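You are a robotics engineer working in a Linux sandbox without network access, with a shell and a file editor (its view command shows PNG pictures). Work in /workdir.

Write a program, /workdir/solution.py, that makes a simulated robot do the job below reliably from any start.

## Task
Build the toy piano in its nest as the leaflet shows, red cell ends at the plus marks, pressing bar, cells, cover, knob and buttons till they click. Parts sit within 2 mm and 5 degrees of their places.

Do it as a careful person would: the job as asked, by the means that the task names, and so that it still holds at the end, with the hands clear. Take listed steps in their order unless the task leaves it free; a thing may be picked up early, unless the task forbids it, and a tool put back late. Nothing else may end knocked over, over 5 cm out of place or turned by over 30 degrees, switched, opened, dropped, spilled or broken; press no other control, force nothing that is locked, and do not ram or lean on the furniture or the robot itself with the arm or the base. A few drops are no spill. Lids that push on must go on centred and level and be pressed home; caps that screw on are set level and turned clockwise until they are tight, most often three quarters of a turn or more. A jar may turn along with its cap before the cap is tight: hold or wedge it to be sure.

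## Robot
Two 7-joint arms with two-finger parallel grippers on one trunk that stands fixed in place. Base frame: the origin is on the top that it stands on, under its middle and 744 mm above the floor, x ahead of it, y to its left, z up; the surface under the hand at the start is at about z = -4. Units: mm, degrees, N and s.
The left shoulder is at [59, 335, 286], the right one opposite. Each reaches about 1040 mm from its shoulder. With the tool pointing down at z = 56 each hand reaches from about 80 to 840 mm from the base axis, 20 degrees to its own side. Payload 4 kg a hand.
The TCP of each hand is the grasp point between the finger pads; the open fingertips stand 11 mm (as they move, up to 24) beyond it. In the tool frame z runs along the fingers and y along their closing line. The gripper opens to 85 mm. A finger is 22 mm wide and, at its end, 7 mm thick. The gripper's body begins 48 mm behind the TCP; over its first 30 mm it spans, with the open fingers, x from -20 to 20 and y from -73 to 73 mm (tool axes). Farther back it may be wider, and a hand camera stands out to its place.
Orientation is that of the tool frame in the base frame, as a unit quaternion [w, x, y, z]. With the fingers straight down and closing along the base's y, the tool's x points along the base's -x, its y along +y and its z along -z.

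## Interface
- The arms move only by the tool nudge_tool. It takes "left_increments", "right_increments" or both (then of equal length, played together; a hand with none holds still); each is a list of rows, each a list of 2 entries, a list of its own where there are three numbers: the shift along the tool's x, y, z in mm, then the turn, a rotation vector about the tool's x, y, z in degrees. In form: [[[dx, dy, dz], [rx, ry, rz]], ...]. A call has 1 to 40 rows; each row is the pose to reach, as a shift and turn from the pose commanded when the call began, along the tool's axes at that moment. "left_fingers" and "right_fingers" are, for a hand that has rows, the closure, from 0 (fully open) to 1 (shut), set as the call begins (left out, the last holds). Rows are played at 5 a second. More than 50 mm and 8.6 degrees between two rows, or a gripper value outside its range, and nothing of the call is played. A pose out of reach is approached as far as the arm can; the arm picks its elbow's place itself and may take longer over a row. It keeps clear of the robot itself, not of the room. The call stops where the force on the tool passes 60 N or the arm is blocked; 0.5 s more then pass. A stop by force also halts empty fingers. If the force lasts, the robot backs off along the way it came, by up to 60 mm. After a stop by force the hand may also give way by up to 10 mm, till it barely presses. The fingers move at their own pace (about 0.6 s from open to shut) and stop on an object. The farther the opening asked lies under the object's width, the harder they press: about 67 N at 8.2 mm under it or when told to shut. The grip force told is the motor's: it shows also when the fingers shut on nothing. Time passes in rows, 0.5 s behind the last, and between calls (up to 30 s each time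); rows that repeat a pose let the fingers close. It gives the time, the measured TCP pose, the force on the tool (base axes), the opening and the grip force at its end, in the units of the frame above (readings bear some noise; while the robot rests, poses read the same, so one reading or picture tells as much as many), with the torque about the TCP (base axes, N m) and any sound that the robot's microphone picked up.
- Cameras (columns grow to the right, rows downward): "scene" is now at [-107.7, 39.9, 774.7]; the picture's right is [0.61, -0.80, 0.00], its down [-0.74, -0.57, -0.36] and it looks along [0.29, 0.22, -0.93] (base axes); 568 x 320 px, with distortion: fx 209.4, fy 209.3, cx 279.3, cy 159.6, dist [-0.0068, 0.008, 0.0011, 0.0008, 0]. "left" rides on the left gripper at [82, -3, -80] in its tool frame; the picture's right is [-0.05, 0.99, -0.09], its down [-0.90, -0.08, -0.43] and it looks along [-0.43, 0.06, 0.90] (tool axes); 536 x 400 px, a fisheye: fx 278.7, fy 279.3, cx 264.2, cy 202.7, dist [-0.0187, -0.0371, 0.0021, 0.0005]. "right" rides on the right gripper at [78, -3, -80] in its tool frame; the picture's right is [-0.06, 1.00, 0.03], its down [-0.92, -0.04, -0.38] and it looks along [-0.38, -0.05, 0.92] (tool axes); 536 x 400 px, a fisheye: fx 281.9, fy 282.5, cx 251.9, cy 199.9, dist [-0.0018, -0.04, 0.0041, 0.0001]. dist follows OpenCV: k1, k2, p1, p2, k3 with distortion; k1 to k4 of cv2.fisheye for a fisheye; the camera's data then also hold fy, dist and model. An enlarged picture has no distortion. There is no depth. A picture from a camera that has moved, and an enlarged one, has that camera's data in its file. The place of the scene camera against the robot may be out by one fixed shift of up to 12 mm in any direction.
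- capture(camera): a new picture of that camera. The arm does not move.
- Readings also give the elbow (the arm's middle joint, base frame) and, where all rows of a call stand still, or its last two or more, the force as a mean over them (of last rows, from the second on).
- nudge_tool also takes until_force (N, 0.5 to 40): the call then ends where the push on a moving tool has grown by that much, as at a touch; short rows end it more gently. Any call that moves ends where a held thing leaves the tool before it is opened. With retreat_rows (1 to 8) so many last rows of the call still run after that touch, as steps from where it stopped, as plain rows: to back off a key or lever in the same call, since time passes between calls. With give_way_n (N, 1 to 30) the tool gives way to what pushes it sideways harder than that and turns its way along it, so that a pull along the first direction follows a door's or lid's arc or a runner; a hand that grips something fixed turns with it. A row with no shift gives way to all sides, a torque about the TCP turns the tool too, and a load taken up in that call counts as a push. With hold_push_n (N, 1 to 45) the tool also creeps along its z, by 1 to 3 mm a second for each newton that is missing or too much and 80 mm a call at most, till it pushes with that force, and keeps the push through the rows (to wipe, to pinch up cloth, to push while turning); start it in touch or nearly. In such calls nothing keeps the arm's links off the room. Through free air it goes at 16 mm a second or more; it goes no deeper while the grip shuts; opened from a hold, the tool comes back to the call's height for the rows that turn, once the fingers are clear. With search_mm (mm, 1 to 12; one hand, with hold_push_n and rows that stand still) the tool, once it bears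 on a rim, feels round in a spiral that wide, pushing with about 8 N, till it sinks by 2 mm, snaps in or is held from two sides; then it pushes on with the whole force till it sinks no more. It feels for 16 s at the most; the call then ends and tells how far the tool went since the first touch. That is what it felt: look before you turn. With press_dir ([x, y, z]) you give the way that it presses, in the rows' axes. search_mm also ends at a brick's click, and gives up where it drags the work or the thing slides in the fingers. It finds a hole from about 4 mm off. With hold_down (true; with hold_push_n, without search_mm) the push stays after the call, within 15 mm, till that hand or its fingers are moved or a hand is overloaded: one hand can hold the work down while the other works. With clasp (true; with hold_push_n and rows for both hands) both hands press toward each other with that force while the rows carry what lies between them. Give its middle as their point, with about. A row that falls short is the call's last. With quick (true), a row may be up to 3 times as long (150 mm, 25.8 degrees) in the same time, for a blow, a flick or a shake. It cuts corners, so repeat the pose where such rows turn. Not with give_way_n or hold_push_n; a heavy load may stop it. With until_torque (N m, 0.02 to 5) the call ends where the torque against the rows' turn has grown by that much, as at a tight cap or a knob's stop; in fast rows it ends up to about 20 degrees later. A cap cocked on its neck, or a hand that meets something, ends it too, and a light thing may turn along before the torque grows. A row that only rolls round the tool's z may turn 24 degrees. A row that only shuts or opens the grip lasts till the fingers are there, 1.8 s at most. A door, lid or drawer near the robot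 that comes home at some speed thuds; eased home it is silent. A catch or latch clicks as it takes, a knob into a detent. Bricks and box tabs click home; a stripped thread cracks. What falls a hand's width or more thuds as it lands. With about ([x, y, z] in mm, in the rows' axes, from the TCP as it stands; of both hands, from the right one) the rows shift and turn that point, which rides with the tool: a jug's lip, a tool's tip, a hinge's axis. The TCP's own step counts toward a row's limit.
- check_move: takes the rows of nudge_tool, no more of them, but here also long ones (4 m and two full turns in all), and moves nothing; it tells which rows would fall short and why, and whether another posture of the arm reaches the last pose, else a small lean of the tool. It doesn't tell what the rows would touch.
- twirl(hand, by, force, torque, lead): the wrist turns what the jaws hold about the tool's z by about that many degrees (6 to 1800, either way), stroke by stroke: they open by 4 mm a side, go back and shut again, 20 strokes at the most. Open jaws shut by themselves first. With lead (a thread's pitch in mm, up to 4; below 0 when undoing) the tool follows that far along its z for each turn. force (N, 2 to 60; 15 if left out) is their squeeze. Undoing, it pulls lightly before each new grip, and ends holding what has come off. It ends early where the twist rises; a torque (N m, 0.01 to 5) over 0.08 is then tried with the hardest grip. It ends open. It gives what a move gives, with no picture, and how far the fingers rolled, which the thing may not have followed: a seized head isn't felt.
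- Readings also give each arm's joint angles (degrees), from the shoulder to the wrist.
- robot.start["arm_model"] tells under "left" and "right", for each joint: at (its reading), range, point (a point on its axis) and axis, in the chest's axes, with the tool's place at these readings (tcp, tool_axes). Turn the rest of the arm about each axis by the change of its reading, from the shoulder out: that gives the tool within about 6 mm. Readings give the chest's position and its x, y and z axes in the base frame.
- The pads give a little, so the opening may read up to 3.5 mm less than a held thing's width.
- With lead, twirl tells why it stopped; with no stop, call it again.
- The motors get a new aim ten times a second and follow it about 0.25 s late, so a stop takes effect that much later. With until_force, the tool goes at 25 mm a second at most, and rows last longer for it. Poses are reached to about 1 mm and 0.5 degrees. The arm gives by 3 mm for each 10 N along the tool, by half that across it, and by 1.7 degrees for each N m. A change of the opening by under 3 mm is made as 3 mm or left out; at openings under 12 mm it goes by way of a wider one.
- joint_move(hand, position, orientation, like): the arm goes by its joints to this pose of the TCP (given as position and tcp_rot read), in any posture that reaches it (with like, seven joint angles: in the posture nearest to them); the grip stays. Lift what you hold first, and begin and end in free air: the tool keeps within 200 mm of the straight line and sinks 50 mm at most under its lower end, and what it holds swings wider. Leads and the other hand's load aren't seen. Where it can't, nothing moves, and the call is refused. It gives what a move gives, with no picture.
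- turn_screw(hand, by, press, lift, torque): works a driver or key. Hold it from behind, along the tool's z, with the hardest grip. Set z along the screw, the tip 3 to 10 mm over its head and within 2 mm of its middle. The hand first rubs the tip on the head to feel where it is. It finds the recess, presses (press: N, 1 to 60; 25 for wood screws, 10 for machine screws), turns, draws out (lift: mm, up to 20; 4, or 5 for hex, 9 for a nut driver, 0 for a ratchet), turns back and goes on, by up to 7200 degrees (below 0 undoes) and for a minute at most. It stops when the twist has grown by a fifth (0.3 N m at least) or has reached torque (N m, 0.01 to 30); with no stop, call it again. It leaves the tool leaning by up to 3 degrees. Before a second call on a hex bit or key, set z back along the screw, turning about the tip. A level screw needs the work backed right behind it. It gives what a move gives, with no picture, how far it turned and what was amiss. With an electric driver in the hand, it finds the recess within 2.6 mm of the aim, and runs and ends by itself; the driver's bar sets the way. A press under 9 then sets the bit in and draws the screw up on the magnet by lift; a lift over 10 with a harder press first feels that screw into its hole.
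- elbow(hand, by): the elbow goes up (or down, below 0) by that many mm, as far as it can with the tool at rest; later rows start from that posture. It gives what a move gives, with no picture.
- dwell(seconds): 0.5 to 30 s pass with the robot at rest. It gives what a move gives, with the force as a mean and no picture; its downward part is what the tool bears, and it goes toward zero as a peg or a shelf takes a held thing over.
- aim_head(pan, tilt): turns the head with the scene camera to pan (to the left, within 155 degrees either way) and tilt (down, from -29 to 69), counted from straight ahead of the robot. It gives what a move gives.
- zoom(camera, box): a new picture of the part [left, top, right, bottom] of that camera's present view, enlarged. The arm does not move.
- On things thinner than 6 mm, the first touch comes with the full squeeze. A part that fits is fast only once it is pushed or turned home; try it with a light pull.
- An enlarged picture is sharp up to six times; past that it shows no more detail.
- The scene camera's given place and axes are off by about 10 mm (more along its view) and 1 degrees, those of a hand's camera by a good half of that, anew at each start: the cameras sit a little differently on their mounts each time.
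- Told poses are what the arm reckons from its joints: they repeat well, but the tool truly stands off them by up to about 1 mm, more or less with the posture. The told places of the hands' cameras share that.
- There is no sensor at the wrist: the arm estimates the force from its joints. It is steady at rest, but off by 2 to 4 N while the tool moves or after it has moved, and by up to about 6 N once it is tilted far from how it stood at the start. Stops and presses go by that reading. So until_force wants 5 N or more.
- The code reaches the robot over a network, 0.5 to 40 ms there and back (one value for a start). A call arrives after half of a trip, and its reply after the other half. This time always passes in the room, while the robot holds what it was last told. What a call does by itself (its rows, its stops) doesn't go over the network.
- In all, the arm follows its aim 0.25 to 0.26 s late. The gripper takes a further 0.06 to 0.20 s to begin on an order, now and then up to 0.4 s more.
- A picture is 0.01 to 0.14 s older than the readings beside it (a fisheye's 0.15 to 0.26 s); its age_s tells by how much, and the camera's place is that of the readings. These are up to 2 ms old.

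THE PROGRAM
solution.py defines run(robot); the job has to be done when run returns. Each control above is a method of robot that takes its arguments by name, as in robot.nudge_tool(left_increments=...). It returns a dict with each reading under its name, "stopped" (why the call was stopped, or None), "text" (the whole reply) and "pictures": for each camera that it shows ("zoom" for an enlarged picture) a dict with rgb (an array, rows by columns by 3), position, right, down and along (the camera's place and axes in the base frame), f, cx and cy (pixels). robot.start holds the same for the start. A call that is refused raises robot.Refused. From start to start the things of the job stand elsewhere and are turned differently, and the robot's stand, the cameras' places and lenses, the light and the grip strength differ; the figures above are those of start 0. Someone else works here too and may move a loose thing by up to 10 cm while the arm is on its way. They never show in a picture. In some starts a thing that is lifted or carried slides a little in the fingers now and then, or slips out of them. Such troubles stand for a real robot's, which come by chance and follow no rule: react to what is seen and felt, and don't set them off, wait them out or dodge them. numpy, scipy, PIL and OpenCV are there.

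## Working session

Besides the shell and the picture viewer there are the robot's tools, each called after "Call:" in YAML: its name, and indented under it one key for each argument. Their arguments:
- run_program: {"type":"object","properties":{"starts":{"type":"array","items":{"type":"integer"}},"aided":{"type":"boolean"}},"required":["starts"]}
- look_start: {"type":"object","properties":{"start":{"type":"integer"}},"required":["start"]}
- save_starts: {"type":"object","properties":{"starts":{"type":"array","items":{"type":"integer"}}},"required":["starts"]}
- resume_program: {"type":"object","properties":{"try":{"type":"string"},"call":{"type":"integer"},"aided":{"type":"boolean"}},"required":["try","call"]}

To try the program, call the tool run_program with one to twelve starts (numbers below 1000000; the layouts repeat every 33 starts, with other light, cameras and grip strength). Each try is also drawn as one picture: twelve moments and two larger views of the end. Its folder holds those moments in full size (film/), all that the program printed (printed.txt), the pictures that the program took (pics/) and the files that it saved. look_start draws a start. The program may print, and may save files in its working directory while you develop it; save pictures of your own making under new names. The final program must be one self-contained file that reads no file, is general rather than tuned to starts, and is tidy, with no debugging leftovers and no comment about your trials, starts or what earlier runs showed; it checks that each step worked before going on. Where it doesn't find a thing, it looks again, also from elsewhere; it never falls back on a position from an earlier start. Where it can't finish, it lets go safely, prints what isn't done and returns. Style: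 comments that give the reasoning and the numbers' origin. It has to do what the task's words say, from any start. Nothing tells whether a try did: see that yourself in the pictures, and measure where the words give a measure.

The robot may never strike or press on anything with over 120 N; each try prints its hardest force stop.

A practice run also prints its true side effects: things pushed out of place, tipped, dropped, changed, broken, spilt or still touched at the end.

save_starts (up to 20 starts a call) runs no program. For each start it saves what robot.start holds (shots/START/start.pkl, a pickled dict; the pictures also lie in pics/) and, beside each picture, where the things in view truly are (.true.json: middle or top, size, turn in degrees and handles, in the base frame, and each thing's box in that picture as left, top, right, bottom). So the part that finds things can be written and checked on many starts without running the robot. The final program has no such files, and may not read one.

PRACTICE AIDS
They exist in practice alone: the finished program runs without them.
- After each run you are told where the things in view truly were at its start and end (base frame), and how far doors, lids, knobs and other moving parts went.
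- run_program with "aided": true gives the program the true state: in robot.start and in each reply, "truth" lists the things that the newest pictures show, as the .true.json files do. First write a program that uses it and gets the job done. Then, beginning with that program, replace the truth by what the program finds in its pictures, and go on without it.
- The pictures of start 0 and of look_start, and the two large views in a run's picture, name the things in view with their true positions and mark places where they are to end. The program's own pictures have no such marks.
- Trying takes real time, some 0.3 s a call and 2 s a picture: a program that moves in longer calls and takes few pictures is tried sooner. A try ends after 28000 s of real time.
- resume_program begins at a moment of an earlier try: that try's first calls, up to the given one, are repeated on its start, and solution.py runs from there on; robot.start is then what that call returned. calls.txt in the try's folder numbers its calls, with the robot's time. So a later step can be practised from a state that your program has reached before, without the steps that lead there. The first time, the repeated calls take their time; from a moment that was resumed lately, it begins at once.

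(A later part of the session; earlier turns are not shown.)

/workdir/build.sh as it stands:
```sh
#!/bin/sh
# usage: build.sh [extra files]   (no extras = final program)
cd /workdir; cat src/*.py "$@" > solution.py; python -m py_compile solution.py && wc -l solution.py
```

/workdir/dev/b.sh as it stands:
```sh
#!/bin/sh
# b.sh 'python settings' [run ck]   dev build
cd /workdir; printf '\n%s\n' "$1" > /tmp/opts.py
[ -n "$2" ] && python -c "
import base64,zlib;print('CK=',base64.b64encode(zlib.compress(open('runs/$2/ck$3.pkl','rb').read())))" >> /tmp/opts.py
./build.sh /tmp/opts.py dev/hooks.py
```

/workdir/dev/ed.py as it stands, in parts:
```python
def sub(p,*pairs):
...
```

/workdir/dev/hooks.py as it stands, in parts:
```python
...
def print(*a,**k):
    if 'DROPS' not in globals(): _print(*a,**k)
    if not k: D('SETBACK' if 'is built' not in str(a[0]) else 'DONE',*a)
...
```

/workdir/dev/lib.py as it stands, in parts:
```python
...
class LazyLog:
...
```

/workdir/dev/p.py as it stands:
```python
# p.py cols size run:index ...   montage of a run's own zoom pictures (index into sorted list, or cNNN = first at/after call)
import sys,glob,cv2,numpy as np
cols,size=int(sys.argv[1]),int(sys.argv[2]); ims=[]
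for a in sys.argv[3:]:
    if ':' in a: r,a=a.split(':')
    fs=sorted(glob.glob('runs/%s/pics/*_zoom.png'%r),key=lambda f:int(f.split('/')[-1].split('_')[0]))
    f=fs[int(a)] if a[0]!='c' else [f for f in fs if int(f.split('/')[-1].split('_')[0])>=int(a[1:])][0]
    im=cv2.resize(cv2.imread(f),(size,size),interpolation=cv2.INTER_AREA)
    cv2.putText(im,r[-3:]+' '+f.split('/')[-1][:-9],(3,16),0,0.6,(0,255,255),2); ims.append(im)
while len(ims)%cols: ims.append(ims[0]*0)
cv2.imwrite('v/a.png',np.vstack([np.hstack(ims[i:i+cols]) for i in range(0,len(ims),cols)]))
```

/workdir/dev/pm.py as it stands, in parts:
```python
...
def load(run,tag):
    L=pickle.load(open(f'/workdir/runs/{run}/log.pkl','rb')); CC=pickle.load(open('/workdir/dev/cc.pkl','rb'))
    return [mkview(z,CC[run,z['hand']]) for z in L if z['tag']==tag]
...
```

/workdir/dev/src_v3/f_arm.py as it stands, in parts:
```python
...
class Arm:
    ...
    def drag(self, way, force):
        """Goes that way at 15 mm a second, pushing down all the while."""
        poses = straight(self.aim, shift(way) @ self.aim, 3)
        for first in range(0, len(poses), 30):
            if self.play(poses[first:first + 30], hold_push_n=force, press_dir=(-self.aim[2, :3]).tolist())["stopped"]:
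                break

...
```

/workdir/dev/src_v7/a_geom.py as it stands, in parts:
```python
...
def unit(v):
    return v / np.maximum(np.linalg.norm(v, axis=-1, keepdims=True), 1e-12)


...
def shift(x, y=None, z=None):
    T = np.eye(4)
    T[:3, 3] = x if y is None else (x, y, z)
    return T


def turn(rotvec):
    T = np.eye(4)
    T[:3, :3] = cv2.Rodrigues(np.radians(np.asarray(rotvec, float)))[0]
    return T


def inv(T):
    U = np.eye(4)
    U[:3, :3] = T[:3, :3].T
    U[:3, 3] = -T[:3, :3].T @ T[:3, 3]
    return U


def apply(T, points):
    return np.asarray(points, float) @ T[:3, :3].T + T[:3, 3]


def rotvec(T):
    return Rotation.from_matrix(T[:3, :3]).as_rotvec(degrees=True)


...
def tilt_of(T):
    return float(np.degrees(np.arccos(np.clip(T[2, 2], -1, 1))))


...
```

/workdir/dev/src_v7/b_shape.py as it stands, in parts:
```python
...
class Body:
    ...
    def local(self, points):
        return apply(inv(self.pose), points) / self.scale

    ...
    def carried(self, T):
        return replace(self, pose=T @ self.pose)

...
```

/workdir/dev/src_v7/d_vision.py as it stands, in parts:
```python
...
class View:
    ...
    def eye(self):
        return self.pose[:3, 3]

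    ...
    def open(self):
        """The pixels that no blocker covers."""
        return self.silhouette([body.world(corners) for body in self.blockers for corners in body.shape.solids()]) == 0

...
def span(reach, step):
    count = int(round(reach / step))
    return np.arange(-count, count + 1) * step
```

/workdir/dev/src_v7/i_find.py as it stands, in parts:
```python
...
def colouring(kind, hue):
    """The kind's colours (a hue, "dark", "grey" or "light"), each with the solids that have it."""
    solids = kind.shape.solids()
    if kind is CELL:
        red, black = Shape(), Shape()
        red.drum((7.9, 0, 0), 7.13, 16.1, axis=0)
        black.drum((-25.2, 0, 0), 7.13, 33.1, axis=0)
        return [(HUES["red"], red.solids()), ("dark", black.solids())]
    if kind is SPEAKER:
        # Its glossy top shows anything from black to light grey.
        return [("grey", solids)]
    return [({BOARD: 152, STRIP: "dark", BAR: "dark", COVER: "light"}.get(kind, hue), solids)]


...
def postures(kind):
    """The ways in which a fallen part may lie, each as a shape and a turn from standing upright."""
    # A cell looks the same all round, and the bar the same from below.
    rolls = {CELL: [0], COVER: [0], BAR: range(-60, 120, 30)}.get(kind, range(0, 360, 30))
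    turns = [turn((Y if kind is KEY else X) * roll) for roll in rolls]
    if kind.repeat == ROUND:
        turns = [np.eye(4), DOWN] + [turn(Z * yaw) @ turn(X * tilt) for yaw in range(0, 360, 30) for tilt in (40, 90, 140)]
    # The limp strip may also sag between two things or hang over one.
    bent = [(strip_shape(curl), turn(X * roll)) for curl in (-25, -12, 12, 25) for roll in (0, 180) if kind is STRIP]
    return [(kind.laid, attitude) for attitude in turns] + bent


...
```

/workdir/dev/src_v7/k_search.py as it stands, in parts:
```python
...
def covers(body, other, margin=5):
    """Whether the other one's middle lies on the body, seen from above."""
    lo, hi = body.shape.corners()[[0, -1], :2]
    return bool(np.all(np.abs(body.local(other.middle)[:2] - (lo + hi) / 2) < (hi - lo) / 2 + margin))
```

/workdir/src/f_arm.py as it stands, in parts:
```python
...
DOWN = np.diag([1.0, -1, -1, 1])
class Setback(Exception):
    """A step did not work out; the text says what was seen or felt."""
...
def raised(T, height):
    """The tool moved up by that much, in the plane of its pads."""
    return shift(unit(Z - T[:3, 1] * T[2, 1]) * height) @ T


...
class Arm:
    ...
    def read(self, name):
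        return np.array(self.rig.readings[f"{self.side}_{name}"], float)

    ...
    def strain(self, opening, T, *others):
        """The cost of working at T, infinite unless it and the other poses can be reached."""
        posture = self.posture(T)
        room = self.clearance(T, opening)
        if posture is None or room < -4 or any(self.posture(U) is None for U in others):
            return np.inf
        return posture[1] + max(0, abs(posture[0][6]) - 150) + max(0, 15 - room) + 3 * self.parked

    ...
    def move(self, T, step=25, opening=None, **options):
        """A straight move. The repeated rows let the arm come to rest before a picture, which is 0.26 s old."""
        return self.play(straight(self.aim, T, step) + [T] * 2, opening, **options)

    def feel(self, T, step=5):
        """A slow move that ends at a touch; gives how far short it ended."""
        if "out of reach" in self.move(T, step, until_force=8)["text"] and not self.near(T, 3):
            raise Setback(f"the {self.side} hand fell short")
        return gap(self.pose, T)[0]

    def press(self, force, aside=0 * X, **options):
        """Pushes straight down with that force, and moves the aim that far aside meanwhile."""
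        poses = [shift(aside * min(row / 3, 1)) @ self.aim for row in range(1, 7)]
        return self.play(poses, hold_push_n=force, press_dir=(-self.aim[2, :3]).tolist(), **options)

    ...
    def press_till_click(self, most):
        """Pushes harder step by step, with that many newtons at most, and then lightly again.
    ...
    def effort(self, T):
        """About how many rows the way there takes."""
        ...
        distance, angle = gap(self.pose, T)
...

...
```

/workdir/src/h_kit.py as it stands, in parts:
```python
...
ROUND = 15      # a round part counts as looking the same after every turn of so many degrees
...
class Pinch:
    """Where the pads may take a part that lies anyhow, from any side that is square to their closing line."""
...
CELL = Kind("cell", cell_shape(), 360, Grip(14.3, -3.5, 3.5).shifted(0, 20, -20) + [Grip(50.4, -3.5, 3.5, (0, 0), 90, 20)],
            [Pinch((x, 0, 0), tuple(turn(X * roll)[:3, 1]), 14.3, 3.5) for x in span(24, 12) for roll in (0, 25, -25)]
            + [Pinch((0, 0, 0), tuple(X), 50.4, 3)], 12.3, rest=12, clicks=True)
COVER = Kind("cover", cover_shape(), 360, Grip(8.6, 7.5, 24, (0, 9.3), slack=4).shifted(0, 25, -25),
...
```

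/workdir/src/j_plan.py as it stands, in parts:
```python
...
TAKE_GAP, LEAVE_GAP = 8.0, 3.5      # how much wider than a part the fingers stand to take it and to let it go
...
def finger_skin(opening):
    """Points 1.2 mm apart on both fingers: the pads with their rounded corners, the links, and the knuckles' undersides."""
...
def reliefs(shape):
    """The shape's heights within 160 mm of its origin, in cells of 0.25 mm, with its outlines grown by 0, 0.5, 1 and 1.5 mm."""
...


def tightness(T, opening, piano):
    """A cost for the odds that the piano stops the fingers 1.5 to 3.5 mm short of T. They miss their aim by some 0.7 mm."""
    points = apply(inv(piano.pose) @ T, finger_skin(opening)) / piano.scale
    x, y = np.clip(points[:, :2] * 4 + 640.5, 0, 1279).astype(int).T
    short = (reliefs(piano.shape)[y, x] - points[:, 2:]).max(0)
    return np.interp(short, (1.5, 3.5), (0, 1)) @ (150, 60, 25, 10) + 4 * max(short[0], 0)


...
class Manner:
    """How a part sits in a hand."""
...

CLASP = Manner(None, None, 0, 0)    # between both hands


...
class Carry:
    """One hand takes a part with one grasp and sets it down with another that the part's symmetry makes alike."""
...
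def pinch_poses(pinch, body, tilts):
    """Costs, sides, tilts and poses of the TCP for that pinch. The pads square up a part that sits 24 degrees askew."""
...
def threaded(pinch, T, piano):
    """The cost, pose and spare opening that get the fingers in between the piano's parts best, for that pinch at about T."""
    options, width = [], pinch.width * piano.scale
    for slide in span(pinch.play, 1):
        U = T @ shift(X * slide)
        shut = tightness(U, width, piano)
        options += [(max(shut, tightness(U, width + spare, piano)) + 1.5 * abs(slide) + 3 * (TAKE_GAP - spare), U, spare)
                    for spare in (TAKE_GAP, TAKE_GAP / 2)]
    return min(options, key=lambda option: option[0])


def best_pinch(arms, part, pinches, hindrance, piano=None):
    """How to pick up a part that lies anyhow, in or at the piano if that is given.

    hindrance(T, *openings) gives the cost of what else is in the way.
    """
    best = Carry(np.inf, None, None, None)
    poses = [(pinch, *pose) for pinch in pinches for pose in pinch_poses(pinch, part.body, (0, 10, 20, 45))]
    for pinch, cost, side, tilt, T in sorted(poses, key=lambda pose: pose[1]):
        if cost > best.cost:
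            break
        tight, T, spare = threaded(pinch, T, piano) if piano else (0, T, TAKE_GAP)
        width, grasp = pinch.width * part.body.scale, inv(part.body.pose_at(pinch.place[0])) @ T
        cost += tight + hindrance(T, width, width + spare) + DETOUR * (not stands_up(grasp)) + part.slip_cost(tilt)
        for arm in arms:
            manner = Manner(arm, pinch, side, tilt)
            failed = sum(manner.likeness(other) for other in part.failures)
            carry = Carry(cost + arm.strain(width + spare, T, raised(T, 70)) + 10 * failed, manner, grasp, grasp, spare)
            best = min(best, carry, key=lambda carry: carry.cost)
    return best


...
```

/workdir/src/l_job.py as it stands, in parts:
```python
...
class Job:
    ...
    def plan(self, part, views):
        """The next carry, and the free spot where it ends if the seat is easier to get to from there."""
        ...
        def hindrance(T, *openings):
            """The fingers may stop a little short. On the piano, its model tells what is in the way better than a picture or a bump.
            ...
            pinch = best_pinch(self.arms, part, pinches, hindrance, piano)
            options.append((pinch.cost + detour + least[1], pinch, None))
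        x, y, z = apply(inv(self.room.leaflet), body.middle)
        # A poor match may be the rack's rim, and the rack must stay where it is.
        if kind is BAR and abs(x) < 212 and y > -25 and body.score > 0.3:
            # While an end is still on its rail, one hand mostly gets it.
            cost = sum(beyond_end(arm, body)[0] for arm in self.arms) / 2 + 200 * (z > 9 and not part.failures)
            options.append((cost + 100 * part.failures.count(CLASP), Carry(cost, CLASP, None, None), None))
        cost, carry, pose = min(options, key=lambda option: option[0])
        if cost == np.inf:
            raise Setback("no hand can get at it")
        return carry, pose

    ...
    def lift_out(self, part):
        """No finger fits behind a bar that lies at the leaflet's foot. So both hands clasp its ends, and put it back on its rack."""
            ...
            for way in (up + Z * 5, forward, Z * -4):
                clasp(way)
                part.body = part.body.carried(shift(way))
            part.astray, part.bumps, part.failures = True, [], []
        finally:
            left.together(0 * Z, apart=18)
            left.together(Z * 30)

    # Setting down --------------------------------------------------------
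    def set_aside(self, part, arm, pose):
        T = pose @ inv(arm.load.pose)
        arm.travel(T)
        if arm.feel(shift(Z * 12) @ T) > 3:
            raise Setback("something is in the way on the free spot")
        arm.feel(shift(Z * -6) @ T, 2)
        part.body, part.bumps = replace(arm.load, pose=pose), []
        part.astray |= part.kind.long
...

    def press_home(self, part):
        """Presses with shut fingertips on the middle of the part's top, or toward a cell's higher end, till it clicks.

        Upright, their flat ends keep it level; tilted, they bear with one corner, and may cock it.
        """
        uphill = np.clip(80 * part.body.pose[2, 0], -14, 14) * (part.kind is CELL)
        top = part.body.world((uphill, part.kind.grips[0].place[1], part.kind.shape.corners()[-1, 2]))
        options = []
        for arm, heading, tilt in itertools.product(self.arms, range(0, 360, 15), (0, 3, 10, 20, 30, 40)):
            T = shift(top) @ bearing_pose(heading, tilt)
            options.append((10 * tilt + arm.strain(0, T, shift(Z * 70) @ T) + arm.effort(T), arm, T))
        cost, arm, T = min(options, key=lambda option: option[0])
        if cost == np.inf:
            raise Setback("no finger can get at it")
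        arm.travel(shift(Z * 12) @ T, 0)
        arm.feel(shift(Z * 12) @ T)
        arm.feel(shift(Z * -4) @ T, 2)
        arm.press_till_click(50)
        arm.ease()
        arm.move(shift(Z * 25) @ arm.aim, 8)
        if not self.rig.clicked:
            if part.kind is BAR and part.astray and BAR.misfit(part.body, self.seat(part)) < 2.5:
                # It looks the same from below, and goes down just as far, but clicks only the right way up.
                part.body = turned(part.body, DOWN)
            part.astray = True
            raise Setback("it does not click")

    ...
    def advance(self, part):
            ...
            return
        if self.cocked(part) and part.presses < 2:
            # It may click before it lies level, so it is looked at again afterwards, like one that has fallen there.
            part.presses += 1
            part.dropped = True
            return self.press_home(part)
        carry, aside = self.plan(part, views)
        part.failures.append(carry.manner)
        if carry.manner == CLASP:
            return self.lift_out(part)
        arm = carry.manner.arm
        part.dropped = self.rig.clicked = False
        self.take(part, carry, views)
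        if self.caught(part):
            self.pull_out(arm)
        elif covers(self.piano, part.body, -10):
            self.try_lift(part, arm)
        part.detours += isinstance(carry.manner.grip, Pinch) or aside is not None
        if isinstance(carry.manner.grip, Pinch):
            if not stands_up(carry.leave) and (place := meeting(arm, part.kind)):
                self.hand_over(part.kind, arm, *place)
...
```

```bash
cd /workdir; grep -E "PLAN|FALLEN|SETBACK|take|try_lift" runs/094_start348/dev.txt | grep -v "fit#\|view\|fly<" | sed 's/ q \[.*//' | cut -c1-170 | head -28
```

```text
 875.8 FALLEN #4 cell 3 [2, 1, 0] sc 0.87 n 616 [422.34 308.44  12.36] up [ 0.01 -0.    1.  ] cpu 3 []
 875.8 PLAN cell 3 [422.34 308.44  12.36] tilt 0 left Grip [0 0] 14.3 0 0 298 sp8 loc [71. 60.  8.] yaw 5 sl -0 lean 0 
 898.7    c73 nudge l move<feel<take 7 {'until_force': 8.0} p [421.6, 308.1, 56.3] F [1.4, 1.5, -0.2] o 20.8 0.1
 900.5    c75 nudge l move<feel<take 5 {'until_force': 8.0} p [422.4, 308.5, 45.6] F [1.3, 1.8, -0.1] o 20.8 0.0
 901.9    c76 nudge l move<feel<take 7 {'until_force': 8.0} p [422.1, 308.4, 43.4] F [-0.4, 1.1, 2.6] o 20.8 0.0
 901.9 SETBACK cell 3: the fingers met something beside it
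 912.9 FALLEN #13 cell 3 [6, 5, 4] sc 0.91 n 584 [422.08 308.61  12.16] up [0.02 0.   1.  ] cpu 3 []
 912.9 PLAN cell 3 [422.08 308.61  12.16] tilt 1 left Pinch [0 0 0] 50.4 90 0 303 sp8 loc [71. 60.  7.] yaw 5 sl 3 lean 1 
 942.9    c87 nudge l move<feel<take 6 {'until_force': 8.0} p [425.0, 308.7, 55.9] F [1.2, 1.0, -0.2] o 55.1 0.1
 944.6    c89 nudge l move<feel<take 5 {'until_force': 8.0} p [425.3, 308.1, 44.7] F [1.3, 1.8, 0.4] o 55.1 0.1
 946.1    c90 nudge l move<feel<take 7 {'until_force': 8.0} p [426.0, 307.9, 39.0] F [-0.5, 2.0, 2.3] o 55.1 0.5
 946.1 SETBACK cell 3: the fingers met something beside it
 960.0 FALLEN #22 cell 3 [10, 9, 8] sc 0.94 n 586 [422.21 308.51  12.31] up [ 0.01 -0.    1.  ] cpu 3 []
 960.0 PLAN cell 3 [422.21 308.51  12.31] tilt 1 right Grip [0 0] 14.3 180 13 364 sp8 loc [71. 60.  8.] yaw 5 sl 2 lean -0 
 994.9    c103 nudge r move<feel<take 7 {'until_force': 8.0} p [421.9, 305.4, 58.0] F [0.7, 1.9, -1.6] o 21.6 0.1
 996.6    c105 nudge r move<feel<take 5 {'until_force': 8.0} p [421.7, 305.3, 46.2] F [0.6, 1.7, -0.9] o 21.6 0.1
 997.9    c106 nudge r move<feel<take 6 {'until_force': 8.0} p [422.4, 305.3, 45.6] F [1.0, 1.4, -0.4] o 21.6 0.1
 997.9 SETBACK cell 3: the fingers met something beside it
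1018.1 FALLEN #31 cell 3 [14, 13, 12] sc 0.63 n 613 [422.41 308.96  10.95] up [0.01 0.   1.  ] cpu 4 []
1018.1 PLAN cell 3 [422.41 308.96  10.95] tilt 1 left Pinch [24  0  0] 14.3 -90 0 337 sp8 loc [71. 60.  6.] yaw 5 sl 0 lean 0 
1053.9    c121 elbow r park<travel<take 0  p [138.6, -783.1, 309.5] F [0.3, 0.8, -2.0] o 85.3 0.1
1064.8    c125 nudge l move<feel<take 7 {'until_force': 8.0} p [418.4, 286.3, 57.9] F [0.6, 0.8, -0.6] o 21.3 0.1
1066.5    c127 nudge l move<feel<take 5 {'until_force': 8.0} p [418.6, 287.0, 47.6] F [0.7, 1.4, 0.7] o 21.3 0.0
1067.8    c128 nudge l move<feel<take 7 {'until_force': 8.0} p [418.6, 286.9, 44.2] F [0.5, 1.8, 2.1] o 21.3 0.5
1067.8 SETBACK cell 3: the fingers met something beside it
1070.3 SETBACK Stopped, as enough. Not fitted: cell 3, cover, purple knob, red button, yellow button, green button.
```

```bash
cd /workdir; sed -n 9,45p src/h_kit.py; python3 - <<'E'
exec(open('/workdir/dev/ed.py').read())
sub('h_kit.py', "[Pinch((0, 0, 0), tuple(X), 50.4, 3)]", "[Pinch((0, 0, 0), tuple(X), 50.4, 3, 8)]")
sub('j_plan.py', "(0, 10, 20, 45))]", "(0, 10, 20, 32, 45))]")
E
dev/b.sh 'UPTO=15; SEATED=14; TRIES=4; FALL=("cell 3",422,309,76)' 089_start348 63
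```

```text
@dataclass(frozen=True)
class Grip:
    """Where the pads take an upright part. Lengths are in the part's own frame, at scale 1."""
    width: float            # between the pads
    tips: float             # the height down to which the fingertips reach
    top: float              # the part's height there
    place: tuple = (0, 0)
    heading: int = 0        # the way that the held faces run
    cost: float = 0.0
    slack: float = 1.6      # how far short of that the fingertips may stop

    @property
    def depth(self):
        return self.top - self.tips

    def shifted(self, *offsets):
        """This grip, and the same at these offsets along x, for where something is in the way."""
        return [replace(self, place=(x, self.place[1]), cost=20 * (abs(x) > abs(offsets[0]))) for x in offsets]


@dataclass(frozen=True)
class Pinch:
    """Where the pads may take a part that lies anyhow, from any side that is square to their closing line."""
    place: tuple
    line: tuple
    width: float
    reach: float            # how far beyond that place the fingertips go
    play: float = 6.0       # how far off the pads' middle that place may be
    depth: float = 10.0
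    slack: float = 3.0


@dataclass(eq=False)
class Kind:
    name: str
    shape: Shape
    repeat: int             # the turn after which it looks the same
3124 solution.py
```

Call:
resume_program:
  try: "087_start348"
  call: 491

```text
start 348: the program ran to its end; ended at 1095 s after 69 calls; force stops 0; side effects: none; picture: runs/095_start348/film.png
truly, at the start (base frame, mm): contact board middle [502.0, 357.0, 9.0], turned 77.0 degrees; dome strip middle [551.0, 344.0, 10.0], turned -104.0 degrees; red piano key middle [742.0, 579.0, 2.0], turned 164.0 degrees; orange piano key middle [158.0, 423.0, 2.0], turned -43.0 degrees; yellow piano key middle [357.0, 692.0, 6.0], turned 168.0 degrees; green piano key middle [529.0, 586.0, 6.0], turned 90.0 degrees; teal piano key middle [510.0, 674.0, 6.0], turned -129.0 degrees; blue piano key middle [254.0, 705.0, 2.0], turned 144.0 degrees; purple piano key middle [544.0, 755.0, 6.0], turned 101.0 degrees; pink piano key middle [422.0, 776.0, 6.0], turned 102.0 degrees; large speaker middle [539.0, 83.0, 1.0], turned 57.0 degrees; key bar middle [592.0, 315.0, 12.0], turned 72.0 degrees; dry cell middle [360.0, 107.0, 11.0], turned 76.0 degrees; dry cell middle [372.0, 62.0, 8.0], turned -10.0 degrees; dry cell middle [321.0, -52.0, 11.0], turned 76.0 degrees; piano cover middle [187.0, 100.0, 17.0], turned 59.0 degrees
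truly, at the end (base frame, mm): contact board middle [320.0, 402.0, 8.0], turned -104.0 degrees; dome strip middle [320.0, 402.0, 13.0], turned 76.0 degrees; red piano key middle [367.0, 485.0, 24.0], turned -104.0 degrees; orange piano key middle [361.0, 460.0, 24.0], turned -104.0 degrees; yellow piano key middle [354.0, 434.0, 24.0], turned -104.0 degrees; green piano key middle [348.0, 409.0, 24.0], turned -104.0 degrees; teal piano key middle [341.0, 384.0, 24.0], turned -104.0 degrees; blue piano key middle [335.0, 358.0, 24.0], turned -104.0 degrees; purple piano key middle [329.0, 333.0, 24.0], turned -104.0 degrees; pink piano key middle [322.0, 308.0, 24.0], turned -104.0 degrees; large speaker middle [441.0, 464.0, 12.0], turned -139.0 degrees; key bar middle [385.0, 386.0, 33.0], turned 76.0 degrees; dry cell middle [430.0, 409.0, 17.0], turned -103.0 degrees; dry cell middle [418.0, 361.0, 16.0], turned -104.0 degrees; dry cell middle [422.0, 308.0, 12.0], turned -101.0 degrees; piano cover middle [107.0, 158.0, 17.0], turned 58.0 degrees
cell 3: the fingers met something beside it
cell 3: the fingers met something beside it
cell 3: the fingers met something beside it
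cell 3: the fingers met something beside it
Stopped, as enough. Not fitted: cell 3, cover, purple knob, red button, yellow button, green button.
```

```bash
cd /workdir; grep -E "PLAN|FALLEN|SETBACK|take|try_lift" runs/095_start348/dev.txt | grep -v "fit#\|view\|fly<" | sed 's/ q \[.*//' | cut -c1-170 | head -20; head -3 runs/087_start354/printed.txt;  awk '$1>440 && $1<530 {printf "%s:%d:%s ", $1,$2,substr($4,1,1)}' runs/087_start354/calls.txt
```

```text
 875.7 FALLEN #4 cell 3 [2, 1, 0] sc 0.92 n 620 [422.31 308.5   12.55] up [0.01 0.   1.  ] cpu 4 []
 875.7 PLAN cell 3 [422.31 308.5   12.55] tilt 0 left Grip [0 0] 14.3 0 0 297 sp8 loc [71. 60.  8.] yaw 5 sl -0 lean -0 
 902.8    c73 nudge l move<feel<take 7 {'until_force': 8.0} p [422.1, 308.0, 57.1] F [1.7, 0.5, -0.8] o 20.8 0.1
 904.5    c75 nudge l move<feel<take 5 {'until_force': 8.0} p [422.3, 308.6, 45.9] F [0.2, 0.0, 0.5] o 20.8 0.0
 905.9    c76 nudge l move<feel<take 7 {'until_force': 8.0} p [422.4, 308.2, 43.5] F [0.1, 1.5, 2.2] o 20.8 0.0
 905.9 SETBACK cell 3: the fingers met something beside it
 916.9 FALLEN #13 cell 3 [6, 5, 4] sc 0.96 n 580 [422.19 308.56  12.12] up [ 0. -0.  1.] cpu 4 []
 916.9 PLAN cell 3 [422.19 308.56  12.12] tilt 0 left Pinch [0 0 0] 50.4 90 0 301 sp8 loc [71. 60.  7.] yaw 5 sl 2 lean 0 
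 948.2    c87 nudge l move<feel<take 6 {'until_force': 8.0} p [424.0, 307.6, 56.0] F [2.1, 0.4, 0.3] o 55.1 0.0
 950.0    c89 nudge l move<feel<take 5 {'until_force': 8.0} p [423.6, 308.3, 45.5] F [1.2, 0.0, -0.2] o 55.1 0.0
 951.5    c90 nudge l move<feel<take 8 {'until_force': 8.0} p [424.8, 308.6, 39.3] F [0.3, 0.6, 0.6] o 55.1 0.0
 951.5 SETBACK cell 3: the fingers met something beside it
 965.3 FALLEN #22 cell 3 [10, 9, 8] sc 0.92 n 589 [422.15 308.44  12.05] up [0.01 0.   1.  ] cpu 3 []
 965.3 PLAN cell 3 [422.15 308.44  12.05] tilt 0 right Grip [0 0] 14.3 180 13 366 sp8 loc [71. 60.  7.] yaw 4 sl 2 lean 0 
1008.4    c103 nudge r move<feel<take 7 {'until_force': 8.0} p [421.7, 305.4, 57.7] F [1.0, 0.3, -2.4] o 21.6 0.1
1010.1    c105 nudge r move<feel<take 5 {'until_force': 8.0} p [421.9, 305.5, 46.8] F [1.7, 1.0, -1.8] o 21.6 0.0
1011.7    c106 nudge r move<feel<take 7 {'until_force': 8.0} p [421.7, 305.5, 45.5] F [1.8, 1.7, -1.5] o 21.6 0.3
1011.7 SETBACK cell 3: the fingers met something beside it
1031.9 FALLEN #31 cell 3 [14, 13, 12] sc 0.69 n 608 [421.65 309.01  11.93] up [-0.  0.  1.] cpu 4 []
1031.9 PLAN cell 3 [421.65 309.01  11.93] tilt 0 left Pinch [24  0  0] 14.3 -90 0 334 sp8 loc [71. 59.  7.] yaw 4 sl 0 lean 0 
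blue key: it does not lie as it was seen
cell 2: it slipped out of the fingers
cell 2: it is not where it was thought to be
441:800:z 442:804:n 443:805:n 444:805:z 445:807:n 446:809:n 447:810:n 448:813:n 449:816:n 450:819:n 451:822:n 452:823:n 453:823:z 454:823:z 455:825:n 456:825:z 457:825:z 458:827:n 459:829:n 460:831:n 461:832:n 462:835:n 463:835:z 464:842:n 465:844:n 466:844:z 467:846:n 468:848:n 469:849:n 470:853:n 471:856:n 472:857:n 473:859:n 474:863:n 475:866:n 476:866:z 477:870:n 478:874:n 479:877:e 480:878:n 481:878:z 482:882:n 483:882:z 484:884:z 485:887:n 486:887:z 487:891:n 488:891:z 489:895:n 490:895:z 491:899:n 492:899:z 493:904:n 494:904:z 495:908:n 496:909:e 497:910:n 498:913:n 499:915:e 500:916:n 501:916:z 502:919:n 503:920:e 504:921:n 505:921:z 506:926:n 507:926:z 508:930:n 509:933:n 510:933:z 511:937:n 512:937:z 513:941:n 514:941:z 515:945:n 516:945:z 517:949:n 518:953:n 519:953:z 520:959:n 521:959:z 522:964:n 523:969:n 524:969:z 525:974:n 526:978:n 527:979:e 528:980:n 529:984:n 
```

```bash
cd /workdir; ls runs/095_start348/ck*; cat > dev/t32.py <<'E'
exec(open('/workdir/dev/lib.py').read())
import __main__
def loadck(f):
    u=pickle.Unpickler(open(f,'rb')); u.persistent_load=lambda k: None if k=='robot' else globals()[k]; return u.load()
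if __name__=='__main__':
  job=loadck(sys.argv[1]); part=job.parts[14]; body=part.body; piano=job.piano; print(piano.local(body.middle),piano.scale)
  def short(T,opening):
    points = apply(inv(piano.pose) @ T, finger_skin(opening)) / piano.scale
    x, y = np.clip(points[:, :2] * 4 + 640.5, 0, 1279).astype(int).T
    s=(reliefs(piano.shape)[y, x] - points[:, 2:]); return s.max(0).round(1),points[s[:,0].argmax()].round()
  for pinch in CELL.pinches[-1:]:
    for cost,side,tilt,T in pinch_poses(pinch,body,(0,20,32,45)):
        if cost-tilt**2/60>15: continue
        t,U,sp=threaded(pinch,T,piano); w=pinch.width*piano.scale
        print(side,tilt,round(cost),round(t),sp,(inv(T)@U)[0,3].round(),short(U,w+sp),[round(min(a.strain(w+sp,U,raised(U,70)),999)) for a in job.arms])
E
python3 dev/t32.py $(ls runs/095_start348/ck* | sort -V | sed -n 2p)
```

```text
runs/095_start348/ck108.pkl
runs/095_start348/ck63.pkl
runs/095_start348/ck78.pkl
runs/095_start348/ck92.pkl
[71.29 60.16  7.66] 0.9305021314933146
90 0 0 297 8.0 3.0 (array([10.2, 10.8, 10.8, 12.1]), array([100.,  73.,   6.])) [0, 999]
90 20 7 285 8.0 4.0 (array([ 8.5,  9.7, 10.9, 12.1]), array([36., 48., 10.])) [35, 11]
90 32 17 282 8.0 7.0 (array([4.5, 5.4, 6.5, 7.6]), array([100.,  73.,  12.])) [999, 4]
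90 45 34 284 8.0 8.0 (array([6.7, 6.7, 7.6, 7.6]), array([36., 48., 11.])) [999, 3]
-90 0 0 297 8.0 -3.0 (array([10.2, 10.8, 10.8, 12.1]), array([100.,  75.,   6.])) [10, 999]
-90 20 7 295 8.0 2.0 (array([10.8, 10.9, 10.9, 10.9]), array([106.,  72.,   5.])) [25, 999]
-90 32 17 289 8.0 3.0 (array([ 8.8,  9.8, 10.9, 11. ]), array([103.,  72.,   7.])) [28, 999]
-90 45 34 282 8.0 5.0 (array([7.5, 7.6, 8.4, 9.2]), array([105.,  72.,   9.])) [33, 999]
```

```bash
cd /workdir; python3 - <<'E'
exec(open('/workdir/dev/ed.py').read())
sub('h_kit.py', "[Pinch((0, 0, 0), tuple(X), 50.4, 3, 8)]", "[Pinch((0, 0, 0), tuple(X), 50.4, 3, 9, 8)]",
"""    play: float = 6.0       # how far off the pads' middle that place may be
""", """    play: float = 6.0       # how far off the pads' middle that place may be
    twist: float = 0.0      # and by how many degrees the hand may be turned against that line
""")
sub('j_plan.py', """    for slide in span(pinch.play, 1):
        U = T @ shift(X * slide)
        shut = tightness(U, width, piano)
        options += [(max(shut, tightness(U, width + spare, piano)) + 1.5 * abs(slide) + 3 * (TAKE_GAP - spare), U, spare)
""", """    for slide, twist in itertools.product(span(pinch.play, 1), span(pinch.twist, 4)):
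        U = T @ turn(T[2, :3] * twist) @ shift(X * slide)
        shut, cost = tightness(U, width, piano), 1.5 * abs(slide) + 2 * abs(twist)
        options += [(max(shut, tightness(U, width + spare, piano)) + cost + 3 * (TAKE_GAP - spare), U, spare)
""")
E
grep -n "def span" -A4 src/a_geom.py; python3 dev/t32.py runs/095_start348/ck78.pkl
```

```text
[71.29 60.16  7.66] 0.9305021314933146
90 0 0 292 8.0 1.0 (array([ 7.6, 10.8, 10.8, 10.8]), array([101.,  74.,   9.])) [0, 999]
90 20 7 285 8.0 4.0 (array([ 8.5,  9.7, 10.9, 12.1]), array([36., 48., 10.])) [35, 11]
90 32 17 282 8.0 7.0 (array([4.5, 5.4, 6.5, 7.6]), array([100.,  73.,  12.])) [999, 4]
90 45 34 166 4.0 9.0 (array([1.9, 2.8, 2.8, 3.7]), array([38., 48., 16.])) [999, 10]
-90 0 0 292 8.0 -1.0 (array([ 7.6, 10.8, 10.8, 10.8]), array([101.,  74.,   9.])) [17, 999]
-90 20 7 293 8.0 1.0 (array([ 8.2,  8.2,  9.9, 11.2]), array([35., 48., 10.])) [22, 999]
-90 32 17 289 8.0 3.0 (array([ 8.8,  9.8, 10.9, 11. ]), array([103.,  72.,   7.])) [28, 999]
-90 45 34 247 8.0 8.0 (array([3. , 3. , 3.9, 3.9]), array([34., 72., 13.])) [26, 999]
```

```bash
cd /workdir; grep -n "def span" -A3 src/*.py; dev/b.sh 'UPTO=15; SEATED=14; TRIES=3; FALL=("cell 3",422,309,76)' 089_start348 63
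```

```text
src/d_vision.py:295:def span(reach, step):
src/d_vision.py-296-    count = int(round(reach / step))
src/d_vision.py-297-    return np.arange(-count, count + 1) * step
src/d_vision.py-298-
3125 solution.py
```

Call:
resume_program:
  try: "087_start348"
  call: 491

```text
start 348: the program ran to its end; ended at 1040 s after 47 calls; force stops 0; side effects: none; picture: runs/096_start348/film.png
truly, at the start (base frame, mm): contact board middle [502.0, 357.0, 9.0], turned 77.0 degrees; dome strip middle [551.0, 344.0, 10.0], turned -104.0 degrees; red piano key middle [742.0, 579.0, 2.0], turned 164.0 degrees; orange piano key middle [158.0, 423.0, 2.0], turned -43.0 degrees; yellow piano key middle [357.0, 692.0, 6.0], turned 168.0 degrees; green piano key middle [529.0, 586.0, 6.0], turned 90.0 degrees; teal piano key middle [510.0, 674.0, 6.0], turned -129.0 degrees; blue piano key middle [254.0, 705.0, 2.0], turned 144.0 degrees; purple piano key middle [544.0, 755.0, 6.0], turned 101.0 degrees; pink piano key middle [422.0, 776.0, 6.0], turned 102.0 degrees; large speaker middle [539.0, 83.0, 1.0], turned 57.0 degrees; key bar middle [592.0, 315.0, 12.0], turned 72.0 degrees; dry cell middle [360.0, 107.0, 11.0], turned 76.0 degrees; dry cell middle [372.0, 62.0, 8.0], turned -10.0 degrees; dry cell middle [321.0, -52.0, 11.0], turned 76.0 degrees; piano cover middle [187.0, 100.0, 17.0], turned 59.0 degrees
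truly, at the end (base frame, mm): contact board middle [320.0, 402.0, 8.0], turned -104.0 degrees; dome strip middle [320.0, 402.0, 13.0], turned 76.0 degrees; red piano key middle [367.0, 485.0, 24.0], turned -104.0 degrees; orange piano key middle [361.0, 460.0, 24.0], turned -104.0 degrees; yellow piano key middle [354.0, 434.0, 24.0], turned -104.0 degrees; green piano key middle [348.0, 409.0, 24.0], turned -104.0 degrees; teal piano key middle [341.0, 384.0, 24.0], turned -104.0 degrees; blue piano key middle [335.0, 358.0, 24.0], turned -104.0 degrees; purple piano key middle [329.0, 333.0, 24.0], turned -104.0 degrees; pink piano key middle [322.0, 308.0, 24.0], turned -104.0 degrees; large speaker middle [441.0, 464.0, 12.0], turned -139.0 degrees; key bar middle [385.0, 386.0, 33.0], turned 76.0 degrees; dry cell middle [430.0, 409.0, 17.0], turned -103.0 degrees; dry cell middle [418.0, 361.0, 16.0], turned -104.0 degrees; dry cell middle [422.0, 308.0, 12.0], turned -100.0 degrees; piano cover middle [107.0, 158.0, 17.0], turned 58.0 degrees
cell 3: the fingers met something beside it
cell 3: the fingers met something beside it
cell 3: the fingers met something beside it
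Stopped, as enough. Not fitted: cell 3, cover, purple knob, red button, yellow button, green button.
```

```bash
cd /workdir; grep -E "PLAN|FALLEN|SETBACK|take|try_lift" runs/096_start348/dev.txt | grep -v "fit#\|view\|fly<" | sed 's/ q \[.*//' | cut -c1-170 | head -16; n=$(awk '$1<=474 && $4=="zoom"' runs/087_start354/calls.txt | wc -l); python3 dev/p.py 6 256 087_start354:$((n-1)) $(seq $n $((n+16)))
```

```text
 875.7 FALLEN #4 cell 3 [2, 1, 0] sc 0.87 n 619 [422.27 308.37  12.64] up [ 0.01 -0.    1.  ] cpu 3 []
 875.7 PLAN cell 3 [422.27 308.37  12.64] tilt 0 left Grip [0 0] 14.3 0 0 297 sp8 loc [71. 60.  8.] yaw 5 sl -0 lean 0 
 907.8    c73 nudge l move<feel<take 7 {'until_force': 8.0} p [421.8, 307.6, 56.9] F [1.8, 0.8, -0.2] o 20.8 0.0
 909.5    c75 nudge l move<feel<take 5 {'until_force': 8.0} p [421.9, 308.9, 45.6] F [0.8, 1.8, -0.1] o 20.8 0.0
 910.8    c76 nudge l move<feel<take 6 {'until_force': 8.0} p [422.5, 308.4, 43.6] F [1.3, -0.2, 0.7] o 20.8 0.5
 910.8 SETBACK cell 3: the fingers met something beside it
 921.8 FALLEN #13 cell 3 [6, 5, 4] sc 0.97 n 580 [422.27 308.54  12.2 ] up [0. 0. 1.] cpu 3 []
 921.8 PLAN cell 3 [422.27 308.54  12.2 ] tilt 0 left Pinch [0 0 0] 50.4 90 0 301 sp8 loc [71. 60.  8.] yaw 5 sl 2 lean 0 
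 960.5    c87 nudge l move<feel<take 6 {'until_force': 8.0} p [424.0, 308.6, 55.9] F [1.7, 1.4, -0.7] o 55.1 0.0
 962.2    c89 nudge l move<feel<take 5 {'until_force': 8.0} p [424.4, 308.1, 45.4] F [1.2, -0.2, -0.1] o 55.1 0.0
 963.9    c90 nudge l move<feel<take 8 {'until_force': 8.0} p [424.6, 307.4, 39.1] F [0.6, -0.1, 1.0] o 55.6 0.2
 963.9 SETBACK cell 3: the fingers met something beside it
 977.6 FALLEN #22 cell 3 [10, 9, 8] sc 0.96 n 583 [422.34 308.65  12.51] up [ 0.01 -0.    1.  ] cpu 3 []
 977.6 PLAN cell 3 [422.34 308.65  12.51] tilt 0 right Grip [0 0] 14.3 180 13 366 sp8 loc [71. 60.  8.] yaw 5 sl 2 lean -0 
1024.7    c103 nudge r move<feel<take 7 {'until_force': 8.0} p [422.0, 305.7, 59.0] F [0.9, 0.1, -1.4] o 21.6 0.0
1026.4    c105 nudge r move<feel<take 5 {'until_force': 8.0} p [422.0, 306.1, 47.0] F [0.4, -0.7, -1.5] o 21.6 0.0
```

View /workdir/v/a.png

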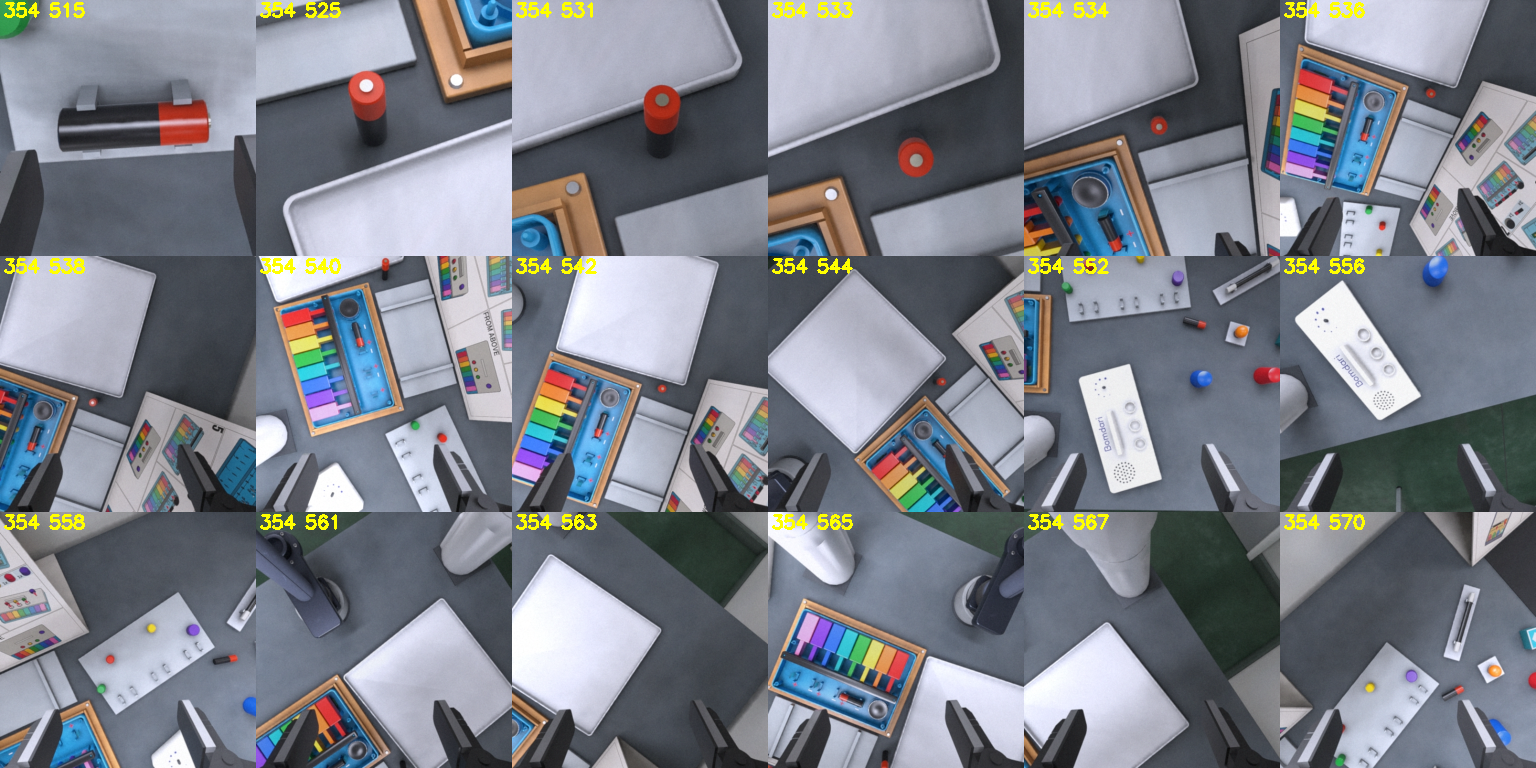

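```bash
cd /workdir; python3 - <<'E'
exec(open('/workdir/dev/ed.py').read())
sub('j_plan.py', "+ 4 * max(short[0], 0)", "+ 4 * max(short[0], 0) + 12 * max(short[0] - 4, 0)")
sub('i_find.py', """    if kind.repeat == ROUND:
        turns = [np.eye(4), DOWN]""", """    if kind is CELL:
        turns.append(turn(Y * -90))     # on its flat end
    if kind.repeat == ROUND:
        turns = [np.eye(4), DOWN]""")
E
grep -n "def look\b" -A22 src/f_arm.py; grep -n "def roll_of" -A3 src/*.py; grep -n "def turned" -A4 src/*.py
cat > dev/t33.py <<'E'
exec(open('/workdir/dev/t32.py').read().split("if __name__")[0])
job=loadck('runs/096_start348/ck78.pkl'); part=job.parts[14]; part.bumps=[]; part.failures=[]
L=LazyLog('096_start348')
_th=threaded
def threaded(pinch,T,piano):
    r=_th(pinch,T,piano)
    if r[0]<262: print('  ',pinch.width,pinch.place,round(tilt_of(T@DOWN)),round(r[0]),r[2],(inv(T)@r[1])[:3,3],rotvec(inv(T)@r[1]))
    return r
for e in [e for e in L.raw if e[0]=='fallen'][1:2]:
    part.body=L.un(e[2]); t=time.time(); c,_=job.plan(part,L.un(e[1])['views']); print(c.cost,c.manner.grip,c.manner.tilt,c.manner.arm.side,time.time()-t)
E
python3 dev/t33.py
```

```text
420:    def look(self, points):
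421-        """An enlarged picture that holds these points, as far as the camera sees them."""
422-        lens = self.lens
423-        q = apply(inv(self.pose @ self.mount), points)
424-        # The fisheye's frame ends at slopes of about 1.2 sideways and 0.85 up and down.
425-        limit = np.array([1.1, 0.85])
426-        slopes = np.clip(q[:, :2] / np.maximum(q[:, 2:], 1), -limit, limit)
427-        # Enlarged pictures are square, and gain nothing past six times.
428-        half = np.clip(np.ptp(slopes, axis=0).max() / 2, 0.17, 0.8)
429-        middle = np.clip((slopes.min(0) + slopes.max(0)) / 2, half - limit, limit - half)
430-        corners = middle + half * np.array([(-1, -1), (-1, 1), (1, -1), (1, 1)])
431-        angle = np.arctan(np.linalg.norm(corners, axis=1, keepdims=True))
432-        radius = angle * np.polyval(np.append(lens["dist"][::-1], 1), angle ** 2) * lens["f"]
433-        uv = np.clip(unit(corners) * radius + (lens["cx"], lens["cy"]), 0, lens["rgb"].shape[1::-1])
434-        box = [int(v) for v in np.sort(uv, axis=0)[1:3].ravel()]
435-        picture = self.rig.call("zoom", camera=self.side, box=box)["pictures"]["zoom"]
436-        told = camera_pose(picture)
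437-        return View(picture, told @ self.correction, [Body(gripper_shape(self.opening), told @ inv(self.told_mount))])
438-
439-    def look_over(self, body):
440-        """Pictures of all of the body; of a long one, in two halves to get more detail."""
441-        corners = body.shape.corners()
442-        size, middle = np.ptp(corners, axis=0), corners.mean(0)
src/a_geom.py:70:def roll_of(T):
src/a_geom.py-71-    return np.degrees(np.arctan2(T[2, 1], T[2, 2]))
src/a_geom.py-72-
src/a_geom.py-73-
src/d_vision.py:203:def turned(body, attitude):
src/d_vision.py-204-    """The body turned about its own middle."""
src/d_vision.py-205-    middle = centred(body).pivot
src/d_vision.py-206-    return replace(body, pose=body.pose @ middle @ attitude @ inv(middle))
src/d_vision.py-207-
305.28899344861003 Pinch(place=(0, 0, 0), line=(np.float64(1.0), np.float64(0.0), np.float64(0.0)), width=50.4, reach=3, play=9, twist=8, depth=10.0, slack=3.0) 45 right 27.207971572875977
```

```bash
cd /workdir; python3 - <<'E'
exec(open('/workdir/dev/ed.py').read())
sub('j_plan.py', """CLASP = Manner(None, None, 0, 0)    # between both hands
""", """CLASP = Manner(None, "between both hands", 0, 0)
DRAG = Manner(None, "under the fingertips", 0, 0)
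""")
sub('l_job.py', """        cost, carry, pose = min(options, key=lambda option: option[0])
        if cost == np.inf:
            raise Setback("no hand can get at it")
""", """        if kind is CELL and covers(self.piano, body, -15) and self.piano.local(body.middle)[2] < 9:
            # On the base's floor. A grasp costs that much where the piano is almost sure to stop the fingers.
            options.append((270 + 40 * part.failures.count(DRAG), Carry(0, DRAG, None, None), None))
        cost, carry, pose = min(options, key=lambda option: option[0])
        if cost == np.inf:
            raise Setback("no hand can get at it")
""", """    # Setting down --------""", """    def drag(self, part):
        \"\"\"Where no fingers get round a cell, they draw it along by its top, by half the 36 mm from clip to clip.\"\"\"
        axis = unit(part.body.pose[:3, 0] * (1, 1, 0))
        way = axis * np.copysign(18, axis @ (self.piano.middle - part.body.middle))
        arm = self.bear_on(part, lambda T: tightness(T, 0, self.piano))
        arm.press(8, way)
        arm.move(shift(Z * 25) @ arm.aim, 8)
        part.body, part.bumps = part.body.carried(shift(way)), []

    # Setting down --------""",
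"""    def press_home(self, part):
        \"\"\"Presses with shut fingertips on the middle of the part's top, or toward a cell's higher end, till it clicks.
""", """    def bear_on(self, part, hindrance=lambda T: 0):
        \"\"\"Sets shut fingertips on the middle of the part's top, or toward a cell's higher end; gives the arm.
""", "arm.strain(0, T, shift(Z * 70) @ T) + arm.effort(T), arm, T))", "arm.strain(0, T, shift(Z * 70) @ T) + arm.effort(T) + hindrance(T), arm, T))",
"""        arm.feel(shift(Z * -4) @ T, 2)
        arm.press_till_click(50)
""", """        arm.feel(shift(Z * -4) @ T, 2)
        return arm

    def press_home(self, part):
        arm = self.bear_on(part)
        arm.press_till_click(50)
""", """        if carry.manner == CLASP:
            return self.lift_out(part)
""", """        if carry.manner == CLASP:
            return self.lift_out(part)
        if carry.manner == DRAG:
            return self.drag(part)
""")
E
dev/b.sh 'UPTO=15; SEATED=14; TRIES=4; FALL=("cell 3",422,309,76)' 089_start348 63
```

```text
3146 solution.py
```

Call:
resume_program:
  try: "087_start348"
  call: 491

```text
start 348: the program ran to its end; ended at 1090 s after 102 calls; force stops 0; side effects: none; picture: runs/097_start348/film.png
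truly, at the start (base frame, mm): contact board middle [502.0, 357.0, 9.0], turned 77.0 degrees; dome strip middle [551.0, 344.0, 10.0], turned -104.0 degrees; red piano key middle [742.0, 579.0, 2.0], turned 164.0 degrees; orange piano key middle [158.0, 423.0, 2.0], turned -43.0 degrees; yellow piano key middle [357.0, 692.0, 6.0], turned 168.0 degrees; green piano key middle [529.0, 586.0, 6.0], turned 90.0 degrees; teal piano key middle [510.0, 674.0, 6.0], turned -129.0 degrees; blue piano key middle [254.0, 705.0, 2.0], turned 144.0 degrees; purple piano key middle [544.0, 755.0, 6.0], turned 101.0 degrees; pink piano key middle [422.0, 776.0, 6.0], turned 102.0 degrees; large speaker middle [539.0, 83.0, 1.0], turned 57.0 degrees; key bar middle [592.0, 315.0, 12.0], turned 72.0 degrees; dry cell middle [360.0, 107.0, 11.0], turned 76.0 degrees; dry cell middle [372.0, 62.0, 8.0], turned -10.0 degrees; dry cell middle [321.0, -52.0, 11.0], turned 76.0 degrees; piano cover middle [187.0, 100.0, 17.0], turned 59.0 degrees
truly, at the end (base frame, mm): contact board middle [320.0, 403.0, 8.0], turned -104.0 degrees; dome strip middle [320.0, 403.0, 13.0], turned 76.0 degrees; red piano key middle [367.0, 485.0, 24.0], turned -104.0 degrees; orange piano key middle [361.0, 460.0, 24.0], turned -104.0 degrees; yellow piano key middle [354.0, 435.0, 24.0], turned -104.0 degrees; green piano key middle [348.0, 409.0, 24.0], turned -104.0 degrees; teal piano key middle [341.0, 384.0, 24.0], turned -104.0 degrees; blue piano key middle [335.0, 358.0, 24.0], turned -104.0 degrees; purple piano key middle [329.0, 333.0, 24.0], turned -104.0 degrees; pink piano key middle [322.0, 308.0, 24.0], turned -104.0 degrees; large speaker middle [441.0, 465.0, 12.0], turned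 -139.0 degrees; key bar middle [385.0, 387.0, 33.0], turned 76.0 degrees; dry cell middle [430.0, 410.0, 17.0], turned -103.0 degrees; dry cell middle [418.0, 361.0, 16.0], turned -104.0 degrees; dry cell middle [406.0, 312.0, 16.0], turned -104.0 degrees; piano cover middle [107.0, 158.0, 17.0], turned 58.0 degrees
cell 3: it slipped out of the fingers
cell 3: it is not where it was thought to be
All parts are fitted, but these do not look right: cover, purple knob, red button, yellow button, green button.
```

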